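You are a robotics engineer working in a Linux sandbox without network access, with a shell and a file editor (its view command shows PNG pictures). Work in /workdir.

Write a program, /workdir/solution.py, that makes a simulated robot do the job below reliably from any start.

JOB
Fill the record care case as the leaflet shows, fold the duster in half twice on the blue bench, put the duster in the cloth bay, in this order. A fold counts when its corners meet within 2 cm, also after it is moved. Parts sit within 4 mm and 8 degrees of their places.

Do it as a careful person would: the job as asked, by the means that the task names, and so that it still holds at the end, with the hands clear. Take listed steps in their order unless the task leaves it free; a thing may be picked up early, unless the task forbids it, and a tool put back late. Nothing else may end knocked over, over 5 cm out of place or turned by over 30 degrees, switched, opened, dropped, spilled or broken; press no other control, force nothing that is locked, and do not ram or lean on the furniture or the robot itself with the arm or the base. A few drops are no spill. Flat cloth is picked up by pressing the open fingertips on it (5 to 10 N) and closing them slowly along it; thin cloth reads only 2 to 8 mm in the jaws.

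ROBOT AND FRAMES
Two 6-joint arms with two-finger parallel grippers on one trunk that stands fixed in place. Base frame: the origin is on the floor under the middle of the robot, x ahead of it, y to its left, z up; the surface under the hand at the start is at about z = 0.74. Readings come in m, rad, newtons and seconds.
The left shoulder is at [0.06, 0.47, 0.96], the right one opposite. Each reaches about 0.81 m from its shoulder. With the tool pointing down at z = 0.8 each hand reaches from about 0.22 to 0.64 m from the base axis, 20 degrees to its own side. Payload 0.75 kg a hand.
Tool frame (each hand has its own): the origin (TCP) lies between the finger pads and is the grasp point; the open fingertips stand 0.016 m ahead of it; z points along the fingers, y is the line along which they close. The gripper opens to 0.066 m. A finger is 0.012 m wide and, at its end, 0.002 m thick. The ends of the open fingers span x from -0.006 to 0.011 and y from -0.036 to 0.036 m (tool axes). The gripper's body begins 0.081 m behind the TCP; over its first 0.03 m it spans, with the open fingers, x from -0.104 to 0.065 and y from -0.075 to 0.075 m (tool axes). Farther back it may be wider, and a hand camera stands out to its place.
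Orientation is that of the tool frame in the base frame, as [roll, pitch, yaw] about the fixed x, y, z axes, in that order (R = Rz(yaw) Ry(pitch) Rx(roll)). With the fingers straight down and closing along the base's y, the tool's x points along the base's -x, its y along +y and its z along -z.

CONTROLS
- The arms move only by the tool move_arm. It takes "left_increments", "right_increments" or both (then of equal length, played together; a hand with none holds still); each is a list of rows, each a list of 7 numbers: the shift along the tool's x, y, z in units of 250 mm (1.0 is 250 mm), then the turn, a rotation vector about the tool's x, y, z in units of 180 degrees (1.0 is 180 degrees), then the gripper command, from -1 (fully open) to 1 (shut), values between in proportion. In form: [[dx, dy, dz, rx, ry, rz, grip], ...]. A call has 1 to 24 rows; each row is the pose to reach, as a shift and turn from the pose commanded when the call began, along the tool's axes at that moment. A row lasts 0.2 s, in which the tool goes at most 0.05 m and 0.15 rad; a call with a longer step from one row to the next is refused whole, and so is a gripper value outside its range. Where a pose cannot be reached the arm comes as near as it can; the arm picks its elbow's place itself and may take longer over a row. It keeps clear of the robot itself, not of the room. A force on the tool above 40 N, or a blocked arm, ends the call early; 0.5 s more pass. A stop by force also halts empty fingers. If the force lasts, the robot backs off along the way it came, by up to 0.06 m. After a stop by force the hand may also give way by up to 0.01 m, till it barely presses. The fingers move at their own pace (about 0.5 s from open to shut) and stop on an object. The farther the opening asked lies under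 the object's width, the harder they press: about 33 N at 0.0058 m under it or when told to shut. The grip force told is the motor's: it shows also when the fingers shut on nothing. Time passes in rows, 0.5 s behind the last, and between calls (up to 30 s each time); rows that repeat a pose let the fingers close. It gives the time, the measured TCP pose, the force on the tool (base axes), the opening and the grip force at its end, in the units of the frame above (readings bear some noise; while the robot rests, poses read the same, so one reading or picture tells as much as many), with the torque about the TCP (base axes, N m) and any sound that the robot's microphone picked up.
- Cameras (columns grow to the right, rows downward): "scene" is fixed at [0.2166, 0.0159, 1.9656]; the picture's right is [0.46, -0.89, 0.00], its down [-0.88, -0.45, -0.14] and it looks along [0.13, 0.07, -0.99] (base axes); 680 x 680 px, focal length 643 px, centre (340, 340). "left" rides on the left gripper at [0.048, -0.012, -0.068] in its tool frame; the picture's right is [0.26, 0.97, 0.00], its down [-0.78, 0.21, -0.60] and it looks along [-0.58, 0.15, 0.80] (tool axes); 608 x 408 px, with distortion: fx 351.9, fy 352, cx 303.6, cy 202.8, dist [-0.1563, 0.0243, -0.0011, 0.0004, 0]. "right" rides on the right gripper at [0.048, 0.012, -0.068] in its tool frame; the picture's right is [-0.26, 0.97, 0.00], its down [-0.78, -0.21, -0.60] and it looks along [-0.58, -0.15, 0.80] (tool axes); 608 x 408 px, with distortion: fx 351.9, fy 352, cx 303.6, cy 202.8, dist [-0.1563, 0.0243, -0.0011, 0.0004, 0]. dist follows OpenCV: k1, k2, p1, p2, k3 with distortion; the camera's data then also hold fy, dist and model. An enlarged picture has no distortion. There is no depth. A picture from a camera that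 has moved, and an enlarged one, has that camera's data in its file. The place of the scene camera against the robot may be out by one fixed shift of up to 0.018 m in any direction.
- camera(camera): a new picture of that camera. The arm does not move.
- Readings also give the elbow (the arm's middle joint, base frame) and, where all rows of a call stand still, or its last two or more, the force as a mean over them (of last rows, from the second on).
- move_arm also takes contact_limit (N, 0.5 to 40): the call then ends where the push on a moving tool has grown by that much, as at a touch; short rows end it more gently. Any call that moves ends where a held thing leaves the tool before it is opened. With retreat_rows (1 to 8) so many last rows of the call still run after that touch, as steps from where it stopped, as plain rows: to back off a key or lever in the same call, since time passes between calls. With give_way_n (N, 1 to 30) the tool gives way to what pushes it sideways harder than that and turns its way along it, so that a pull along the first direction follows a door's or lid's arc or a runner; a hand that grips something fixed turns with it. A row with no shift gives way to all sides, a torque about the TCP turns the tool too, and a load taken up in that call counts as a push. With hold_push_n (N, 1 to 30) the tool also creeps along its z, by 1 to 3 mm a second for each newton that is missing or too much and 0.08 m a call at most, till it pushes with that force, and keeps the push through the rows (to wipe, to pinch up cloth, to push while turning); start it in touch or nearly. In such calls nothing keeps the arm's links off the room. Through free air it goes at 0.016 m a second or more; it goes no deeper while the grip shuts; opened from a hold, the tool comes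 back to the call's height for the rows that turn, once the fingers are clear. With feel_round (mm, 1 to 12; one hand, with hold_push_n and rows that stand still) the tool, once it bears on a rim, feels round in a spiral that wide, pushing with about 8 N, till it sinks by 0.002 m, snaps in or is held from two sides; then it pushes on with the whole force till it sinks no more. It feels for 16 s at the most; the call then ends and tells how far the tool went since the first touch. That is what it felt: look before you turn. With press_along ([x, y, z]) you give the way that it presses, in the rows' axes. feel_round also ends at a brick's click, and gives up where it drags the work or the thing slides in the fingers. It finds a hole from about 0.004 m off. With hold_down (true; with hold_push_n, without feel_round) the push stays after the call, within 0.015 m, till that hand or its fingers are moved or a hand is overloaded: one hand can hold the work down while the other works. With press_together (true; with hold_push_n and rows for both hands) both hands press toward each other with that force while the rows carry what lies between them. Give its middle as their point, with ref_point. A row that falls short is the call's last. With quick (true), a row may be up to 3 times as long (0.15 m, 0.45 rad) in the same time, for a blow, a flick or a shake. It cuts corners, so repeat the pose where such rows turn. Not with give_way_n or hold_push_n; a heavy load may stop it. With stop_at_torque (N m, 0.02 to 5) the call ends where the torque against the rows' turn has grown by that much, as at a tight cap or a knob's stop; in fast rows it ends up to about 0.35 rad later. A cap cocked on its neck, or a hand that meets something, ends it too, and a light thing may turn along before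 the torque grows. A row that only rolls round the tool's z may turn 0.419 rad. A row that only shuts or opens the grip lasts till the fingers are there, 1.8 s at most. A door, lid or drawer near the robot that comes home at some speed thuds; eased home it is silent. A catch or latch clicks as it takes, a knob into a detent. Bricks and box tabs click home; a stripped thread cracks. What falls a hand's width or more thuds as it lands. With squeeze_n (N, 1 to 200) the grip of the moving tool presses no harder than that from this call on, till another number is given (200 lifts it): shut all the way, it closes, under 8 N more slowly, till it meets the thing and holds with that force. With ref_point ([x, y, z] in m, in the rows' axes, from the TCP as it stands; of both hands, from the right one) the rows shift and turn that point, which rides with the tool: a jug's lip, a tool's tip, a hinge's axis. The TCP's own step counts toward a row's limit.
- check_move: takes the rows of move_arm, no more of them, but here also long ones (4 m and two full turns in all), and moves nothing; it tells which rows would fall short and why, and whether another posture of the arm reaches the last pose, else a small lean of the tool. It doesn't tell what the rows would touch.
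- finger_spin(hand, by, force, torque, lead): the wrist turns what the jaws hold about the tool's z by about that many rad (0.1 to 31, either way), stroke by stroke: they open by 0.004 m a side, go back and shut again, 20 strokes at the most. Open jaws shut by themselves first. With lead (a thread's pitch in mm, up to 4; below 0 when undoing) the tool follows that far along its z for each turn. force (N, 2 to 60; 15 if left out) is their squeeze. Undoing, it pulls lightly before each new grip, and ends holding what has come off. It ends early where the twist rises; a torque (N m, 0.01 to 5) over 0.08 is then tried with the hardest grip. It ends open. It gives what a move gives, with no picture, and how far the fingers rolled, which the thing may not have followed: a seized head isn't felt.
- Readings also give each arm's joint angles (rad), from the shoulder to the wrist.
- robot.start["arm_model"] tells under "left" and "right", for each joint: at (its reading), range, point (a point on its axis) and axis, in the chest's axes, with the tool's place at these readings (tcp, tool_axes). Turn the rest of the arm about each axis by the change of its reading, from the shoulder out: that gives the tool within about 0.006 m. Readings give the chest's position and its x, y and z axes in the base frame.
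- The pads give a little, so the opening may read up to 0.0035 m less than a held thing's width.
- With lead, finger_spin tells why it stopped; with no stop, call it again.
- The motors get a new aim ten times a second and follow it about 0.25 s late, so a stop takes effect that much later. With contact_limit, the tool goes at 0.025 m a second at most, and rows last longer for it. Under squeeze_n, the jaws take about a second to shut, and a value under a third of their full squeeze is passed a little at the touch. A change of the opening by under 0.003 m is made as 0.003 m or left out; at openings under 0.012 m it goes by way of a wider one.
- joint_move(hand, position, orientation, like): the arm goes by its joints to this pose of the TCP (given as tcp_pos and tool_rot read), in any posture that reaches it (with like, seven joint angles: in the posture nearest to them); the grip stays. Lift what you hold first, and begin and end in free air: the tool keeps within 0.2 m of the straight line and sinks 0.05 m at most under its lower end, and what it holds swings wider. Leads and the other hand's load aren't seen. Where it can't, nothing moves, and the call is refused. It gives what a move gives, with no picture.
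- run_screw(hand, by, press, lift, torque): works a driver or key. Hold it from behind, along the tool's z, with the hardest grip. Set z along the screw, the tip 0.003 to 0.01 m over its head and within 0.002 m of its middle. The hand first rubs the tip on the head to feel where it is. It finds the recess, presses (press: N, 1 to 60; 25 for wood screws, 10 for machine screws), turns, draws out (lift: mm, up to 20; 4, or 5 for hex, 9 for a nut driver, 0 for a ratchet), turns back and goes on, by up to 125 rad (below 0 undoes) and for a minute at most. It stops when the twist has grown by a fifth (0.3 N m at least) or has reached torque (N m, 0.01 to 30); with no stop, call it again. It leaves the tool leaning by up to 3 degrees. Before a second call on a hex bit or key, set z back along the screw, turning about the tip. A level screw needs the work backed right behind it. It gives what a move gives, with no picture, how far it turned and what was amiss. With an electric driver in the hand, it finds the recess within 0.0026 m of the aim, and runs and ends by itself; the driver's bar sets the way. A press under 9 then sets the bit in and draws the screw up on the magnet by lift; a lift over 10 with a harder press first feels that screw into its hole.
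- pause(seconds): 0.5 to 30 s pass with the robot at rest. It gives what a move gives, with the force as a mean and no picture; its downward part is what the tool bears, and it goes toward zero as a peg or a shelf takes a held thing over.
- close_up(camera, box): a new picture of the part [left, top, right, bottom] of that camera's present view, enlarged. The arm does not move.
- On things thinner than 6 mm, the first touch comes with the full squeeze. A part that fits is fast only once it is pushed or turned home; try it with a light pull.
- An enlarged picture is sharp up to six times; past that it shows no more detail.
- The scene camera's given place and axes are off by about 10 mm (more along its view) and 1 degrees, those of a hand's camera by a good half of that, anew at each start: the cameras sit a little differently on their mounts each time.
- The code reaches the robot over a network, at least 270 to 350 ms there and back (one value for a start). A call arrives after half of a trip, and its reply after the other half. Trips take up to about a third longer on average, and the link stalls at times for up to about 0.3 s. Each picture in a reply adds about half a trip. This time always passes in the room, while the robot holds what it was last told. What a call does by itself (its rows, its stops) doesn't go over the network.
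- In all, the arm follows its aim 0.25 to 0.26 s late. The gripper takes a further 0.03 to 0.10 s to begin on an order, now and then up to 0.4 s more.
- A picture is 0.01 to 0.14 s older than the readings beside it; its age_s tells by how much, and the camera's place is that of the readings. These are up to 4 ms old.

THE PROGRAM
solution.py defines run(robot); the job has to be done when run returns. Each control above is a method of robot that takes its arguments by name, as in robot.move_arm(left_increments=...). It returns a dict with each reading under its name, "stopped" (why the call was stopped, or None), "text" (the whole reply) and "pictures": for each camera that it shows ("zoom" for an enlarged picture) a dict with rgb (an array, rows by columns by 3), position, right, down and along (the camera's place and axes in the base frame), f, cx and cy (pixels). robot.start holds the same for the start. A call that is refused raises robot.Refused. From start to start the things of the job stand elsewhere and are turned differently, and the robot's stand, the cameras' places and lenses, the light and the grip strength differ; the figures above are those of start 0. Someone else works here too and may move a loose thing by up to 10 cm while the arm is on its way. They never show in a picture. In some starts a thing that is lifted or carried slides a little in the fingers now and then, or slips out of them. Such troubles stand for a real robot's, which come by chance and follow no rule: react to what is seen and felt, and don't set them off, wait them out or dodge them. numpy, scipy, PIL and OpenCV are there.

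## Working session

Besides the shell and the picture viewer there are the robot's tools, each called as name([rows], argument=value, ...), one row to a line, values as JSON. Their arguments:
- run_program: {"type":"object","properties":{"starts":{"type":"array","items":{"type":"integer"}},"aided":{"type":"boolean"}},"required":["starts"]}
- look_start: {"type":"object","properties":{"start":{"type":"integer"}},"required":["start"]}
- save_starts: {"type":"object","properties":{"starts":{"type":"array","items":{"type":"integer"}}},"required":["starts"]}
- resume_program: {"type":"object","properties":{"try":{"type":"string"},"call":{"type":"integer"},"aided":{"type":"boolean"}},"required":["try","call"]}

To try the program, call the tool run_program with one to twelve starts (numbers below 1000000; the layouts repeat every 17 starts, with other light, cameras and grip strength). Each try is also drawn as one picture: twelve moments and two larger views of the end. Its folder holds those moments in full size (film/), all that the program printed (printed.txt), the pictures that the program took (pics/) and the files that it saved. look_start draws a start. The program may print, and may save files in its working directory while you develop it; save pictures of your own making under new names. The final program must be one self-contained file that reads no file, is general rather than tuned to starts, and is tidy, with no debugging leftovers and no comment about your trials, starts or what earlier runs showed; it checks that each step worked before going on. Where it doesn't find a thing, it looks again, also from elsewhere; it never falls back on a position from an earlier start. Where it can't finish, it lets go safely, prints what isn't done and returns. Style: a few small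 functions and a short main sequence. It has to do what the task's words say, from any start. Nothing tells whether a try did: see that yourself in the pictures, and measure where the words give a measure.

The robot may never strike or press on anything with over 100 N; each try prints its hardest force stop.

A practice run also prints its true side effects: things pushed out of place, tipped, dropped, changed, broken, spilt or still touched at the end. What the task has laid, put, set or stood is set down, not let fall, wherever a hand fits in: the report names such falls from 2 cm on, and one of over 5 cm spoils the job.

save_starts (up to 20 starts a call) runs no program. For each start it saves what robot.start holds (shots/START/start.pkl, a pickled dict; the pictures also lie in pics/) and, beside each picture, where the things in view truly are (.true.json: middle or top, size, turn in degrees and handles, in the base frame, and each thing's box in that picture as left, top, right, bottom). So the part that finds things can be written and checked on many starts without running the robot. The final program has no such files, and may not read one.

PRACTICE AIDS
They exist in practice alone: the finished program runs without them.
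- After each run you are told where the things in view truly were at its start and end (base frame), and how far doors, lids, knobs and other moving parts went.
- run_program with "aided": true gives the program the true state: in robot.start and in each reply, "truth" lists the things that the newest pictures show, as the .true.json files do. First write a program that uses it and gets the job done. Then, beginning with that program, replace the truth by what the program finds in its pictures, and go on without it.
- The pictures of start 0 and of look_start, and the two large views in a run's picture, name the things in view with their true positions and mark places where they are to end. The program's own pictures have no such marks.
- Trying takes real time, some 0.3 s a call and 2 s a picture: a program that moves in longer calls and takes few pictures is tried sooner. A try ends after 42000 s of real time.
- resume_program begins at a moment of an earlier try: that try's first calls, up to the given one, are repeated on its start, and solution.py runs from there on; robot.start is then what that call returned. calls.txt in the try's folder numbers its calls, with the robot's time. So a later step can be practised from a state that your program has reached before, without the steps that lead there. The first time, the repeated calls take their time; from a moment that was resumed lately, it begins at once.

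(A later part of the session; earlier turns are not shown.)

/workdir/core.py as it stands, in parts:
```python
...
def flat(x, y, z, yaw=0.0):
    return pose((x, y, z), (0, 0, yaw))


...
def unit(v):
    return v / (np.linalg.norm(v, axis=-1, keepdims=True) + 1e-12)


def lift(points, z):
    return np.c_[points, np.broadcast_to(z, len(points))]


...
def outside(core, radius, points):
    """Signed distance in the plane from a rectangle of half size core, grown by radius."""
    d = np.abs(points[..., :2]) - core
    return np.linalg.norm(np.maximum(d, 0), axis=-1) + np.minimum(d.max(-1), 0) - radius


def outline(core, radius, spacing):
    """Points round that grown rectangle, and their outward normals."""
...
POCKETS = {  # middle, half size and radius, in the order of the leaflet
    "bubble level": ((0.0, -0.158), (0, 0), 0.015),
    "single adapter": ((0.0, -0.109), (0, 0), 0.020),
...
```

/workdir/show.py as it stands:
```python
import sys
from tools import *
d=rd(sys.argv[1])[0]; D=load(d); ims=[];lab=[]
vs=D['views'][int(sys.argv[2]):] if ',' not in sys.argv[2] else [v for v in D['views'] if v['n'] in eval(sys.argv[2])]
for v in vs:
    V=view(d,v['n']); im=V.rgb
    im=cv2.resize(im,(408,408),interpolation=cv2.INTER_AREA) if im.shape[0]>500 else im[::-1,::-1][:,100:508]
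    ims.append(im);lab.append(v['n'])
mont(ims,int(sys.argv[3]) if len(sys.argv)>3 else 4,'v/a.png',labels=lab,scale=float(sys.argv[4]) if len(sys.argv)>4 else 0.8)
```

```bash
cd /workdir && tail -n +5 runs/017_start9/notes.txt | cut -c1-160; python3 show.py 017 3
```

```text
[9 19] l off [-0.3  0.8 -0.5] rot [-0.2 -0.  -0.1] [-6.   4.4  9.2]
[10 22] l slid tip [422.7 142.5 739.6] F [-7.   9.9  6.5] open 0.0658
[10 22] short [ 2.2269  1.9514 -1.3914] 0.2694110282714989
[15 35] corners [[283, 383, 741], [282, 84, 741], [561, 143, 781], [578, 379, 741]] AB AC AD BC BD CD [299. 369. 295. 289. 419. 240.] top 0.781 0.95
[19 48] r off [0.6 1.9 2.1] rot [ 0.2 -0.7 -0. ] [-5.9 -7.8 13.5]
[21 57] r shut tip [421.2 128.8 747.1] F [-6.9 -8.2 11.6] open 0.0046
[22 59] r lifted tip [422.  128.9 762. ] F [-8.2 -9.9  0.5] open 0.0018
[26 70] l off [-0.4 -0.1 -0.3] rot [-0.2  0.  -0. ] [-4.4  1.9 13.6]
[28 75] l shut tip [431.1 353.6 739.7] F [-4.7  0.8 12.1] open 0.0018
[29 78] l lifted tip [431.2 352.7 752.6] F [ 1.8 -1.6 -0.9] open 0.0018
[31 78] corners [[300, 374, 741], [323, 75, 741], [557, 143, 780], [559, 381, 741]] AB AC AD BC BD CD [300. 348. 259. 247. 387. 241.] top 0.78 0.81
[31 78] w 0.2272254540213593
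[32 82] l carry True err [-0.2 -1.6  1. ] open 0.0018 q [-26.  15.  97.   2.  65.  66.]
[32 82] r carry True err [-0.8  1.6  4.2] open 0.0018 q [ 50.  54.  35.  15.  69. -31.]
[33 82] corners [[408, 343, 779], [413, 55, 786], [458, 73, 760], [435, 333, 786]] AB AC AD BC BD CD [288. 275.  30.  55. 279. 262.] top 0.916 0.15
[35 89] l carry True err [ 1.9  3.9 -0.4] open 0.0018 q [-38.  18. 136.   2.  25.  52.]
[35 89] r carry True err [4.  0.1 5.1] open 0.0018 q [ 66.  65.  38.   1.  78. -13.]
[36 89] corners [[366, 354, 741], [388, 59, 741], [423, 71, 741], [397, 356, 741]] AB AC AD BC BD CD [297. 289.  31.  37. 297. 286.] top 0.771 0.5
[46 120] corners [[365, 354, 741], [388, 58, 741], [423, 68, 741], [397, 359, 742]] AB AC AD BC BD CD [298. 292.  32.  36. 301. 292.] top 0.771 0.52
[50 132] l off [-0.9  0.4 -0.4] rot [0.  0.1 0.1] [-8.9  8.2 19.1]
[52 142] l shut tip [324.9 202.7 739.6] F [-3.7  4.3 16.7] open 0.0021
[53 144] l lifted tip [325.7 202.9 752.3] F [-1.6  2.5 -1.5] open 0.0021
[55 148] l carry True err [-0.7  0.2  0.5] open 0.0021 q [-47.  13.  99.   2.  66. -50.]
[56 148] corners [[286, 295, 741], [275, 118, 741], [387, 222, 764], [381, 224, 765]] AB AC AD BC BD CD [177. 127. 122. 155. 152.   6.] top 0.923 0.16
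[58 154] l carry True err [ 4.8 -0.2  8.6] open 0.0021 q [-57.  49.  69.   2.  59. -60.]
[66 169] corners [[261, 284, 741], [277, 133, 741], [418, 205, 741], [419, 195, 761]] AB AC AD BC BD CD [153. 176. 183. 158. 156.  22.] top 0.773 0.29
[66 169] cpu 2.1626265399999998
```

View /workdir/v/a.png

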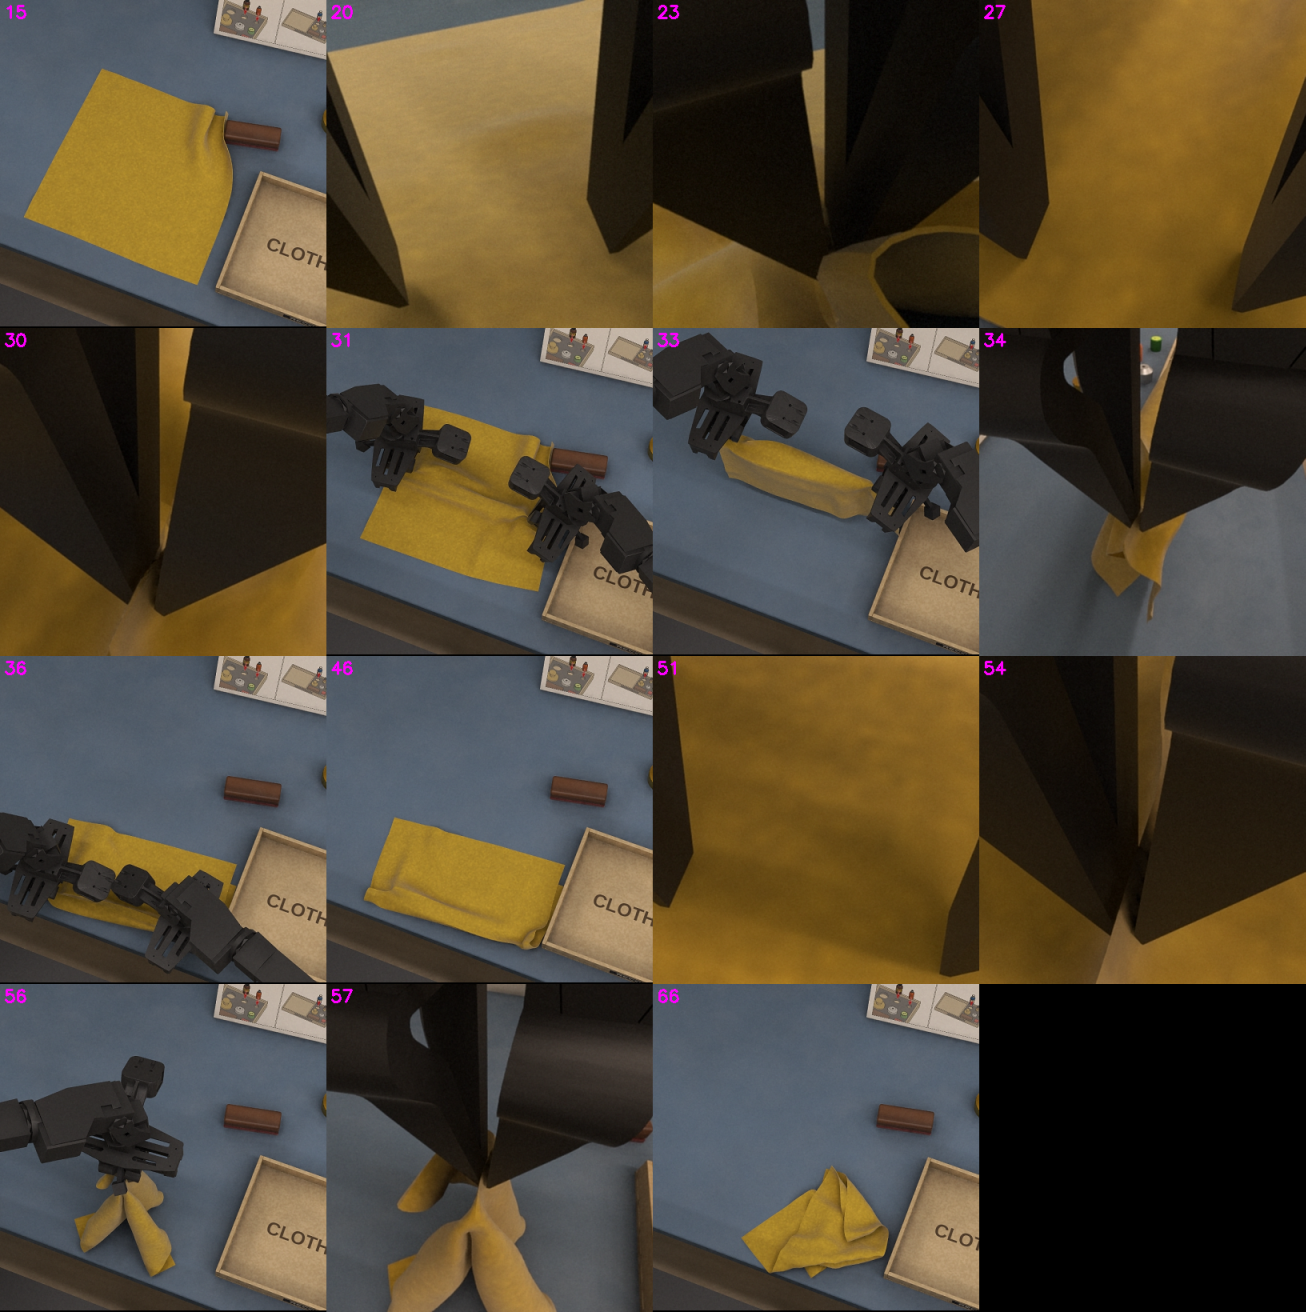

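```bash
cd /workdir
cat > src/25_parts.py <<'EOF'


# ---------------------------------------------------------------- the parts

PAINTS = {  # log colour relative to the bench
    "green": (0, 0, 0), "lime": (0, 0, 0), "steel": (0, 0, 0), "bevel": (0, 0, 0), "satin": (0, 0, 0), "black": (0, 0, 0),
    "gold": (0, 0, 0), "bronze": (0, 0, 0), "white": (0, 0, 0), "red": (0, 0, 0), "velvet": (0, 0, 0), "wood": (0, 0, 0),
    "amber": (0, 0, 0), "yellow": (0, 0, 0), "orange": (0, 0, 0), "blue": (0, 0, 0),
}


class Part:
    """A rectangle of half size core, grown by a radius that changes with height.

    The profile runs from the foot to the top as (radius, height, paint up to there), in mm like core.
    The fingers hold it between the two heights of band.
    """

    def __init__(self, name, core, band, profile):
        self.name, self.core, self.band = name, np.array(core) / 1000, np.array(band) / 1000
        steps = np.array([(0, 0)] + [p[:2] for p in profile]) / 1000
        self.radii, self.heights = steps[:, 0], steps[:, 1] + 1e-7 * np.arange(len(steps))
        self.height, self.round = self.heights[-1], not self.core.any()
        self.width = 2 * (self.core[1] + self.radius(self.band.mean()))
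        self.size = np.hypot(*self.core) + self.radii.max()
        rings, paints = [steps[0]], []
        for start, end, (_, _, paint) in zip(steps, steps[1:], profile):
            count = int(np.linalg.norm(end - start) / 0.003) + 1
            rings += list(np.linspace(start, end, count + 1)[1:])
            paints += [paint] * count
        points, normals = outline(self.core, 0.001, 0.003 if self.core.any() else 0.00013)
        if self.core.any():
            corners, slants = outline(self.core, 0.001, 0.0004)
            straight = np.abs(normals).min(1) == 0
            slanted = np.abs(slants).min(1) > 0
            points, normals = np.vstack([points[straight], corners[slanted]]), np.vstack([normals[straight], slants[slanted]])
        order = np.argsort(np.arctan2(points[:, 1], points[:, 0]))
        self.mesh = np.array([lift((points + (r - 0.001) * normals)[order], z) for r, z in rings])
        self.paints = np.array(paints)

    def radius(self, z):
        return np.interp(z, self.heights, self.radii)

    def distance(self, points):
        """About how far points lie outside of it."""
        z = points[..., 2]
        radius = self.radius(np.clip(z, 0.001, self.height - 0.001))
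        return np.maximum(outside(self.core, radius, points), np.maximum(-z, z - self.height))

    def unhidden(self, points, eye):
        rays = points[:, None] + unit(eye - points)[:, None] * np.geomspace(0.0012, 0.08, 14)[:, None]
        inside = (outside(self.core, self.radius(rays[..., 2]), rays) < -0.0003) & (rays[..., 2] < self.height - 0.0003)
        return ~(inside & (rays[..., 2] > 0)).any(1)

    def faces(self, eye):
        """For each face of the mesh, the area that it shows to the eye; below zero where it faces away."""
        beside = np.roll(self.mesh, -1, 1)
        normals = np.cross(beside[1:] - self.mesh[:-1], self.mesh[1:] - beside[:-1]) / 2
        return (unit(eye - self.mesh[:-1]) * normals).sum(-1)

    def edges(self, eye):
        """Its outline and the borders between its paints, as far as the eye sees them."""
        mesh, front = self.mesh, self.faces(eye) > 0
        level = (front[1:] != front[:-1]) | (front[1:] & (self.paints[1:] != self.paints[:-1])[:, None])
        upright = front != np.roll(front, 1, 1)
        start = np.vstack([mesh[1:-1][level], mesh[:-1][upright]])
        end = np.vstack([np.roll(mesh, -1, 1)[1:-1][level], mesh[1:][upright]])
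        seen = self.unhidden((start + end) / 2, eye) & (np.linalg.norm(end - start, axis=1) > 0.0005)
        return (start + end)[seen] / 2, unit(end - start)[seen]

    def spots(self, eye, count):
        """Points spread evenly over what the eye sees of it, and their paints."""
        middles = ((self.mesh[:-1] + np.roll(self.mesh, -1, 1)[1:]) / 2).reshape(-1, 3)
        area = np.cumsum(np.maximum(self.faces(eye).ravel(), 0) * self.unhidden(middles, eye))
        chosen = np.searchsorted(area, (np.arange(count) + 0.5) / count * area[-1])
        return middles[chosen], self.paints[chosen // self.mesh.shape[1]]


PARTS = [  # in the order of the leaflet
    Part("bubble level", (0, 0), (4, 25), [(14, 0, "green"), (14, 25, "green"), (13, 26, "green"), (11, 26.1, "green"), (0, 26.2, "lime")]),
]
EOF
echo
```

```text
(no output)
```

```bash
cd /workdir && ls && wc -l src/*.py *.py && cat build.sh
```

```text
__pycache__
build.sh
cache
case0.py
cl.py
core.py
dev.py
e1.py
e10.py
e11.py
e2.py
e3.py
e4.py
e5.py
e6.py
e7.py
e8.py
e9.py
fit1.pkl
fit2.pkl
kin0.py
kin1.py
lib0.py
mont.py
pics
prof.py
runs
shots
show.py
solution.py
src
start0
t1.py
t2.py
t3.py
t4.py
t5.py
t6.py
t7.py
tools.py
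v
vis0.py
    99 src/10_geometry.py
   160 src/20_vision.py
    81 src/25_parts.py
   221 src/30_arm.py
    25 src/35_scene.py
    85 case0.py
    70 cl.py
   505 core.py
    55 dev.py
    16 e1.py
    10 e10.py
    18 e11.py
    22 e2.py
    16 e3.py
    13 e4.py
    16 e5.py
    16 e6.py
     8 e7.py
    10 e8.py
    15 e9.py
    18 kin0.py
    13 kin1.py
    53 lib0.py
    12 mont.py
    67 prof.py
     9 show.py
   648 solution.py
    11 t1.py
    34 t2.py
    23 t3.py
     6 t4.py
    12 t5.py
    13 t6.py
    18 t7.py
    25 tools.py
    21 vis0.py
  2444 total
#!/bin/bash
# build.sh [experiment.py] : src -> solution.py (with the harness if an experiment is named)
cd /workdir; cat src/*.py > core.py
if [ -n "$1" ]; then cat core.py dev.py "$@" > solution.py; else cp core.py solution.py; fi
python3 -m py_compile solution.py
```

```bash
cd /workdir && cat src/00*.py src/10_geometry.py src/20_vision.py src/25_parts.py
```

```text
"""Fill the record care case, fold the duster twice and lay it in the cloth bay.

All poses are 4x4 matrices in one room frame: that of the scene camera, levelled on the case.
The case also serves as the target on which both arms are calibrated.
"""
from itertools import product

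import cv2
import numpy as np
from scipy.optimize import least_squares
from scipy.spatial.transform import Rotation

BENCH = 0.74


class Unfinished(Exception):
    """A step of the job could not be done."""


# ---------------------------------------------------------------- geometry

def pose(shift=(0, 0, 0), turn=(0, 0, 0)):
    T = np.eye(4)
    T[:3, :3] = cv2.Rodrigues(np.array(turn, float))[0]
    T[:3, 3] = shift
    return T


def flat(x, y, z, yaw=0.0):
    return pose((x, y, z), (0, 0, yaw))


def inv(T):
    U = np.eye(4)
    U[:3, :3] = T[:3, :3].T
    U[:3, 3] = -U[:3, :3] @ T[:3, 3]
    return U


def apply(T, points):
    return np.asarray(points) @ T[:3, :3].T + T[:3, 3]


def twist(T):
    """Shift and rotation vector of a pose."""
    return np.r_[T[:3, 3], Rotation.from_matrix(T[:3, :3]).as_rotvec()]


def heading(T):
    return np.arctan2(T[1, 0], T[0, 0])


def raised(T, height):
    return pose((0, 0, height)) @ T


def blend(A, B, share):
    step = share * twist(inv(A) @ B)
    return A @ pose(step[:3], step[3:])


def tool(point, yaw, tilt=0.0):
    """Tool pose with the fingers down, leaning by tilt toward the heading yaw; they close across it."""
    return pose(point, (0, 0, yaw)) @ pose(turn=(0, np.pi - tilt, 0))


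def unit(v):
    return v / (np.linalg.norm(v, axis=-1, keepdims=True) + 1e-12)


def lift(points, z):
    return np.c_[points, np.broadcast_to(z, len(points))]


def grid(*axes):
    return np.stack(np.meshgrid(*axes, indexing="ij"), -1).reshape(-1, len(axes))


def outside(core, radius, points):
    """Signed distance in the plane from a rectangle of half size core, grown by radius."""
    d = np.abs(points[..., :2]) - core
    return np.linalg.norm(np.maximum(d, 0), axis=-1) + np.minimum(d.max(-1), 0) - radius


def outline(core, radius, spacing):
    """Points round that grown rectangle, and their outward normals."""
    points, normals = [], []
    if radius > 0:
        count = 4 * int(np.ceil(radius * np.pi / 2 / spacing))
        angle = (np.arange(count) + 0.5) * 2 * np.pi / count
        normals.append(np.c_[np.cos(angle), np.sin(angle)])
        points.append(np.sign(normals[0]) * core + radius * normals[0])
    for axis, sign in product((0, 1), (-1, 1)):
        count = int(2 * core[1 - axis] / spacing)
        along = ((np.arange(count) + 0.5) / max(count, 1) * 2 - 1) * core[1 - axis]
        normals.append(np.tile(sign * np.eye(2)[axis], (count, 1)))
        points.append(normals[-1] * (core[axis] + radius) + np.outer(along, np.eye(2)[1 - axis]))
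    return np.vstack(points), np.vstack(normals)


# ---------------------------------------------------------------- pictures

class View:
    """A picture with its lens and its camera's pose: as told, and as corrected (T)."""

    def __init__(self, picture):
        self.rgb = picture["rgb"]
        self.smooth = cv2.GaussianBlur(self.rgb.astype(np.float32), (0, 0), 0.8)
        self.focal = np.array([picture["f"], picture.get("fy", picture["f"])])
        self.centre = np.array([picture["cx"], picture["cy"]]) - 0.5
        self.dist = np.array(picture.get("dist", np.zeros(5)), float)
        axes = np.column_stack([picture[k] for k in ("right", "down", "along")])
        self.told = self.T = pose(picture["position"], Rotation.from_matrix(axes).as_rotvec())
        self.hidden = np.zeros(self.rgb.shape[:2], np.uint8)

    def project(self, points):
        d = (points - self.T[:3, 3]) @ self.T[:3, :3]
        depth = np.maximum(d[..., 2], 1e-3)
        x, y = d[..., 0] / depth, d[..., 1] / depth
        k1, k2, p1, p2, k3 = self.dist
        r2 = np.minimum(x * x + y * y, 2.0)
        gain = 1 + r2 * (k1 + r2 * (k2 + r2 * k3))
        bent = [x * gain + 2 * p1 * x * y + p2 * (r2 + 2 * x * x), y * gain + 2 * p2 * x * y + p1 * (r2 + 2 * y * y)]
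        return np.stack(bent, -1) * self.focal + self.centre

    def shows(self, pixels, margin=3):
        height, width = self.hidden.shape
        u, v = np.moveaxis(np.clip(pixels, 0, (width - 1, height - 1)).astype(int), -1, 0)
        return (u >= margin) & (u < width - margin) & (v >= margin) & (v < height - margin) & (self.hidden[v, u] == 0)

    def colours(self, pixels):
        """Colours at a table of pixels (rows x columns x 2)."""
        return cv2.remap(self.smooth, pixels.astype(np.float32), None, cv2.INTER_LINEAR, borderMode=cv2.BORDER_REPLICATE)

    def top_view(self, xs, ys, z):
        """The picture as a map of the plane at height z, and where it is known."""
        pixels = self.project(lift(grid(xs, ys), z)).reshape(len(xs), len(ys), 2)
        return self.colours(pixels), self.shows(pixels)


def edge_pixels(view, edges, T):
    """Those edge points of a model at T that the view can see, with their pixels and normals there."""
    points, tangents = edges(apply(inv(T), view.T[:3, 3]))
    pixels = view.project(apply(T, points))
    along = unit(view.project(apply(T, points + 1e-4 * tangents)) - pixels)
    seen = view.shows(pixels)
    return points[seen], pixels[seen], along[seen] @ [[0, -1], [1, 0]]


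def find_edges(view, pixels, normals, span, signed):
    """Offset and strength of the sharpest step in colour (signed: rise in red) along each normal."""
    steps = np.arange(-span - 1, span + 1.01, 0.5)
    line = pixels[:, None] + steps[:, None] * normals[:, None]
    side = (normals @ [[0, 1], [-1, 0]])[:, None]
    profile = sum(view.colours(line + k * side) for k in (-1, 0, 1)) / 3
    rise = profile[:, 2:] - profile[:, :-2]
    rise = rise[..., 0] if signed else np.linalg.norm(rise, axis=-1) / 1.5
    peak = (rise[:, 1:-1] >= rise[:, :-2]) & (rise[:, 1:-1] >= rise[:, 2:])
    merit = peak * np.sqrt(np.maximum(rise[:, 1:-1], 0)) * np.exp(-0.7 * (steps[2:-2] / span) ** 2)
    best = merit.argmax(1)
    a, b, c = (rise[np.arange(len(best)), best + k] for k in range(3))
    offset = steps[best + 2] + 0.25 * np.clip((a - c) / np.minimum(a - 2 * b + c, -1e-6), -1, 1)
    return offset, np.where(merit.max(1) > 0, b, 0)


def align(view, edges, T, sigma, spans, signed=False):
    """Move a model from T, about as far as sigma allows, till its edges lie on those of the picture.

    Gives the pose, the share of its edges that were found there, and the pose's information matrix.
    """
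    start, prior, share, information = T, np.diag(1 / np.square(sigma)), 0.0, np.zeros((6, 6))
    for span in spans:
        points, pixels, normals = edge_pixels(view, edges, T)
        if len(points) < 25:
            return T, 0.0, information
        offset, strength = find_edges(view, pixels, normals, span, signed)
        moved = [view.project(apply(T @ pose(d[:3], d[3:]), points)) for d in 1e-6 * np.eye(6)]
        J = ((np.array(moved) - pixels) * normals).sum(-1).T / 1e-6
        drift, step = twist(inv(start) @ T), np.zeros(6)
        for scale in span / np.array([1.5, 2.5, 4, 4]):
            weight = np.clip((strength - 1.5) / 6, 0, 1) / (1 + ((offset - J @ step) / scale) ** 2) / scale ** 2
            information = J.T @ (weight[:, None] * J) / 4
            step = np.linalg.solve(information + prior, J.T @ (weight * offset) / 4 - prior @ drift)
        T = T @ pose(step[:3], step[3:])
        share = np.mean((np.abs(offset - J @ step) < span / 2) & (strength > 3))
    return T, share, information


# ---------------------------------------------------------------- the case

FLOOR, FOAM, RIM = 0.006, 0.018, 0.030
CASE = np.array([0.1025, 0.185])
TRAY = (0.0, -0.098), (0.0965, 0.081), 0.0
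BAY = (0.0, 0.084), (0.0965, 0.095), 0.0
POCKETS = {  # middle, half size and radius, in the order of the leaflet
    "bubble level": ((0.0, -0.158), (0, 0), 0.015),
    "single adapter": ((0.0, -0.109), (0, 0), 0.020),
    "record weight": ((0.0, -0.049), (0, 0), 0.026),
    "spare stylus pod": ((-0.066, -0.154), (0.016, 0.016), 0.0),
    "record brush": ((-0.066, -0.070), (0.017, 0.047), 0.0),
    "stylus fluid bottle": ((0.066, -0.102), (0, 0), 0.013),
    "stylus brush": ((0.066, -0.154), (0, 0), 0.010),
    "wash bottle": ((0.066, -0.046), (0, 0), 0.018),
}


def within(shape, points):
    middle, core, radius = shape
    return -outside(core, radius, points[..., :2] - middle)


def case_edges(eye):
    """The edges of the case that can be seen from eye, each directed with its lighter side to the left."""
    found = []

    def depth(shape, points, z):
        return within(shape, eye + (points - eye) * (z - eye[2]) / (points[:, 2:] - eye[2]))

    def add(points, lighter, seen):
        found.append((points[seen], lift(lighter[seen] @ [[0, -1], [1, 0]], 0)))

    for pocket in POCKETS.values():
        points, out = outline(pocket[1], pocket[2], 0.003)
        top, bottom = lift(points + pocket[0], FOAM), lift(points + pocket[0], FLOOR)
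        add(top, -out, (depth(pocket, top, FLOOR) > 0.001) & (depth(TRAY, top, RIM) > 0.001))
        add(top, out, (depth(pocket, top, FLOOR) < -0.003) & (depth(TRAY, top, RIM) > 0.001))
        add(bottom, -out, (depth(pocket, bottom, FOAM) > 0.001) & (depth(TRAY, bottom, RIM) > 0.001))
    points, out = outline(CASE, 0, 0.006)
    add(lift(points, RIM), -out, ((eye[:2] - points) * out).sum(1) < -0.005)
    points, out = outline(TRAY[1], 0, 0.006)
    facing = ((eye[:2] - points - TRAY[0]) * out).sum(1)
    add(lift(points + TRAY[0], RIM), out, facing > 0.005)
    add(lift(points + TRAY[0], FOAM), out, facing < -0.005)
    return tuple(np.vstack(part) for part in zip(*found))


def match_case(view, around, span, yaws):
    """Where a map of the case's light wood best matches the view, within span of a point."""
    cell, half = 0.004, 0.22
    ticks = np.arange(-span - half, span + half, cell)
    colours, known = view.top_view(around[0] + ticks, around[1] + ticks, BENCH + FOAM)
    wood = np.clip((colours[..., 0] - 0.75 * colours[..., 2]) / np.median(view.smooth[..., 1]), 0.25, 0.6)
    wood = np.where(known, wood - 0.4, 0).astype(np.float32)
    inner, best = np.arange(-half, half, cell), (-np.inf,)
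    for yaw in yaws:
        points = apply(flat(0, 0, 0, -yaw), lift(grid(inner, inner), 0))
        light = (within(TRAY, points) < 0) | np.any([within(p, points) > 0.001 for p in POCKETS.values()], axis=0)
        edge = outside(CASE, 0, points)
        model = np.where(edge < 0, np.where(within(BAY, points) > 0.01, 0.3, 2.0 * light - 1), -1.0 * (edge < 0.012))
        scores = cv2.matchTemplate(wood, model.reshape(len(inner), -1).astype(np.float32), cv2.TM_CCORR)
        _, score, _, (column, row) = cv2.minMaxLoc(scores)
        if score > best[0]:
            best = score, flat(around[0] + ticks[row] + half, around[1] + ticks[column] + half, BENCH, yaw)
    return best[1]


def fit_case(view, guess, sigma=(0.02, 0.02, 0.02, 0.05, 0.05, 0.1), spans=(12, 9, 6, 4, 2.5, 1.5, 1.5)):
    return align(view, case_edges, guess, sigma, spans, signed=True)



# ---------------------------------------------------------------- the parts

PAINTS = {  # log colour relative to the bench
    "green": (0, 0, 0), "lime": (0, 0, 0), "steel": (0, 0, 0), "bevel": (0, 0, 0), "satin": (0, 0, 0), "black": (0, 0, 0),
    "gold": (0, 0, 0), "bronze": (0, 0, 0), "white": (0, 0, 0), "red": (0, 0, 0), "velvet": (0, 0, 0), "wood": (0, 0, 0),
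    "amber": (0, 0, 0), "yellow": (0, 0, 0), "orange": (0, 0, 0), "blue": (0, 0, 0),
}


class Part:
    """A rectangle of half size core, grown by a radius that changes with height.

    The profile runs from the foot to the top as (radius, height, paint up to there), in mm like core.
    The fingers hold it between the two heights of band.
    """

    def __init__(self, name, core, band, profile):
        self.name, self.core, self.band = name, np.array(core) / 1000, np.array(band) / 1000
        steps = np.array([(0, 0)] + [p[:2] for p in profile]) / 1000
        self.radii, self.heights = steps[:, 0], steps[:, 1] + 1e-7 * np.arange(len(steps))
        self.height, self.round = self.heights[-1], not self.core.any()
        self.width = 2 * (self.core[1] + self.radius(self.band.mean()))
        self.size = np.hypot(*self.core) + self.radii.max()
        rings, paints = [steps[0]], []
        for start, end, (_, _, paint) in zip(steps, steps[1:], profile):
            count = int(np.linalg.norm(end - start) / 0.003) + 1
            rings += list(np.linspace(start, end, count + 1)[1:])
            paints += [paint] * count
        points, normals = outline(self.core, 0.001, 0.003 if self.core.any() else 0.00013)
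        if self.core.any():
            corners, slants = outline(self.core, 0.001, 0.0004)
            straight = np.abs(normals).min(1) == 0
            slanted = np.abs(slants).min(1) > 0
            points, normals = np.vstack([points[straight], corners[slanted]]), np.vstack([normals[straight], slants[slanted]])
        order = np.argsort(np.arctan2(points[:, 1], points[:, 0]))
        self.mesh = np.array([lift((points + (r - 0.001) * normals)[order], z) for r, z in rings])
        self.paints = np.array(paints)

    def radius(self, z):
        return np.interp(z, self.heights, self.radii)

    def distance(self, points):
        """About how far points lie outside of it."""
        z = points[..., 2]
        radius = self.radius(np.clip(z, 0.001, self.height - 0.001))
        return np.maximum(outside(self.core, radius, points), np.maximum(-z, z - self.height))

    def unhidden(self, points, eye):
        rays = points[:, None] + unit(eye - points)[:, None] * np.geomspace(0.0012, 0.08, 14)[:, None]
        inside = (outside(self.core, self.radius(rays[..., 2]), rays) < -0.0003) & (rays[..., 2] < self.height - 0.0003)
        return ~(inside & (rays[..., 2] > 0)).any(1)

    def faces(self, eye):
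        """For each face of the mesh, the area that it shows to the eye; below zero where it faces away."""
        beside = np.roll(self.mesh, -1, 1)
        normals = np.cross(beside[1:] - self.mesh[:-1], self.mesh[1:] - beside[:-1]) / 2
        return (unit(eye - self.mesh[:-1]) * normals).sum(-1)

    def edges(self, eye):
        """Its outline and the borders between its paints, as far as the eye sees them."""
        mesh, front = self.mesh, self.faces(eye) > 0
        level = (front[1:] != front[:-1]) | (front[1:] & (self.paints[1:] != self.paints[:-1])[:, None])
        upright = front != np.roll(front, 1, 1)
        start = np.vstack([mesh[1:-1][level], mesh[:-1][upright]])
        end = np.vstack([np.roll(mesh, -1, 1)[1:-1][level], mesh[1:][upright]])
        seen = self.unhidden((start + end) / 2, eye) & (np.linalg.norm(end - start, axis=1) > 0.0005)
        return (start + end)[seen] / 2, unit(end - start)[seen]

    def spots(self, eye, count):
        """Points spread evenly over what the eye sees of it, and their paints."""
        middles = ((self.mesh[:-1] + np.roll(self.mesh, -1, 1)[1:]) / 2).reshape(-1, 3)
        area = np.cumsum(np.maximum(self.faces(eye).ravel(), 0) * self.unhidden(middles, eye))
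        chosen = np.searchsorted(area, (np.arange(count) + 0.5) / count * area[-1])
        return middles[chosen], self.paints[chosen // self.mesh.shape[1]]


PARTS = [  # in the order of the leaflet
    Part("bubble level", (0, 0), (4, 25), [(14, 0, "green"), (14, 25, "green"), (13, 26, "green"), (11, 26.1, "green"), (0, 26.2, "lime")]),
]cat: 'src/00*.py': No such file or directory
```

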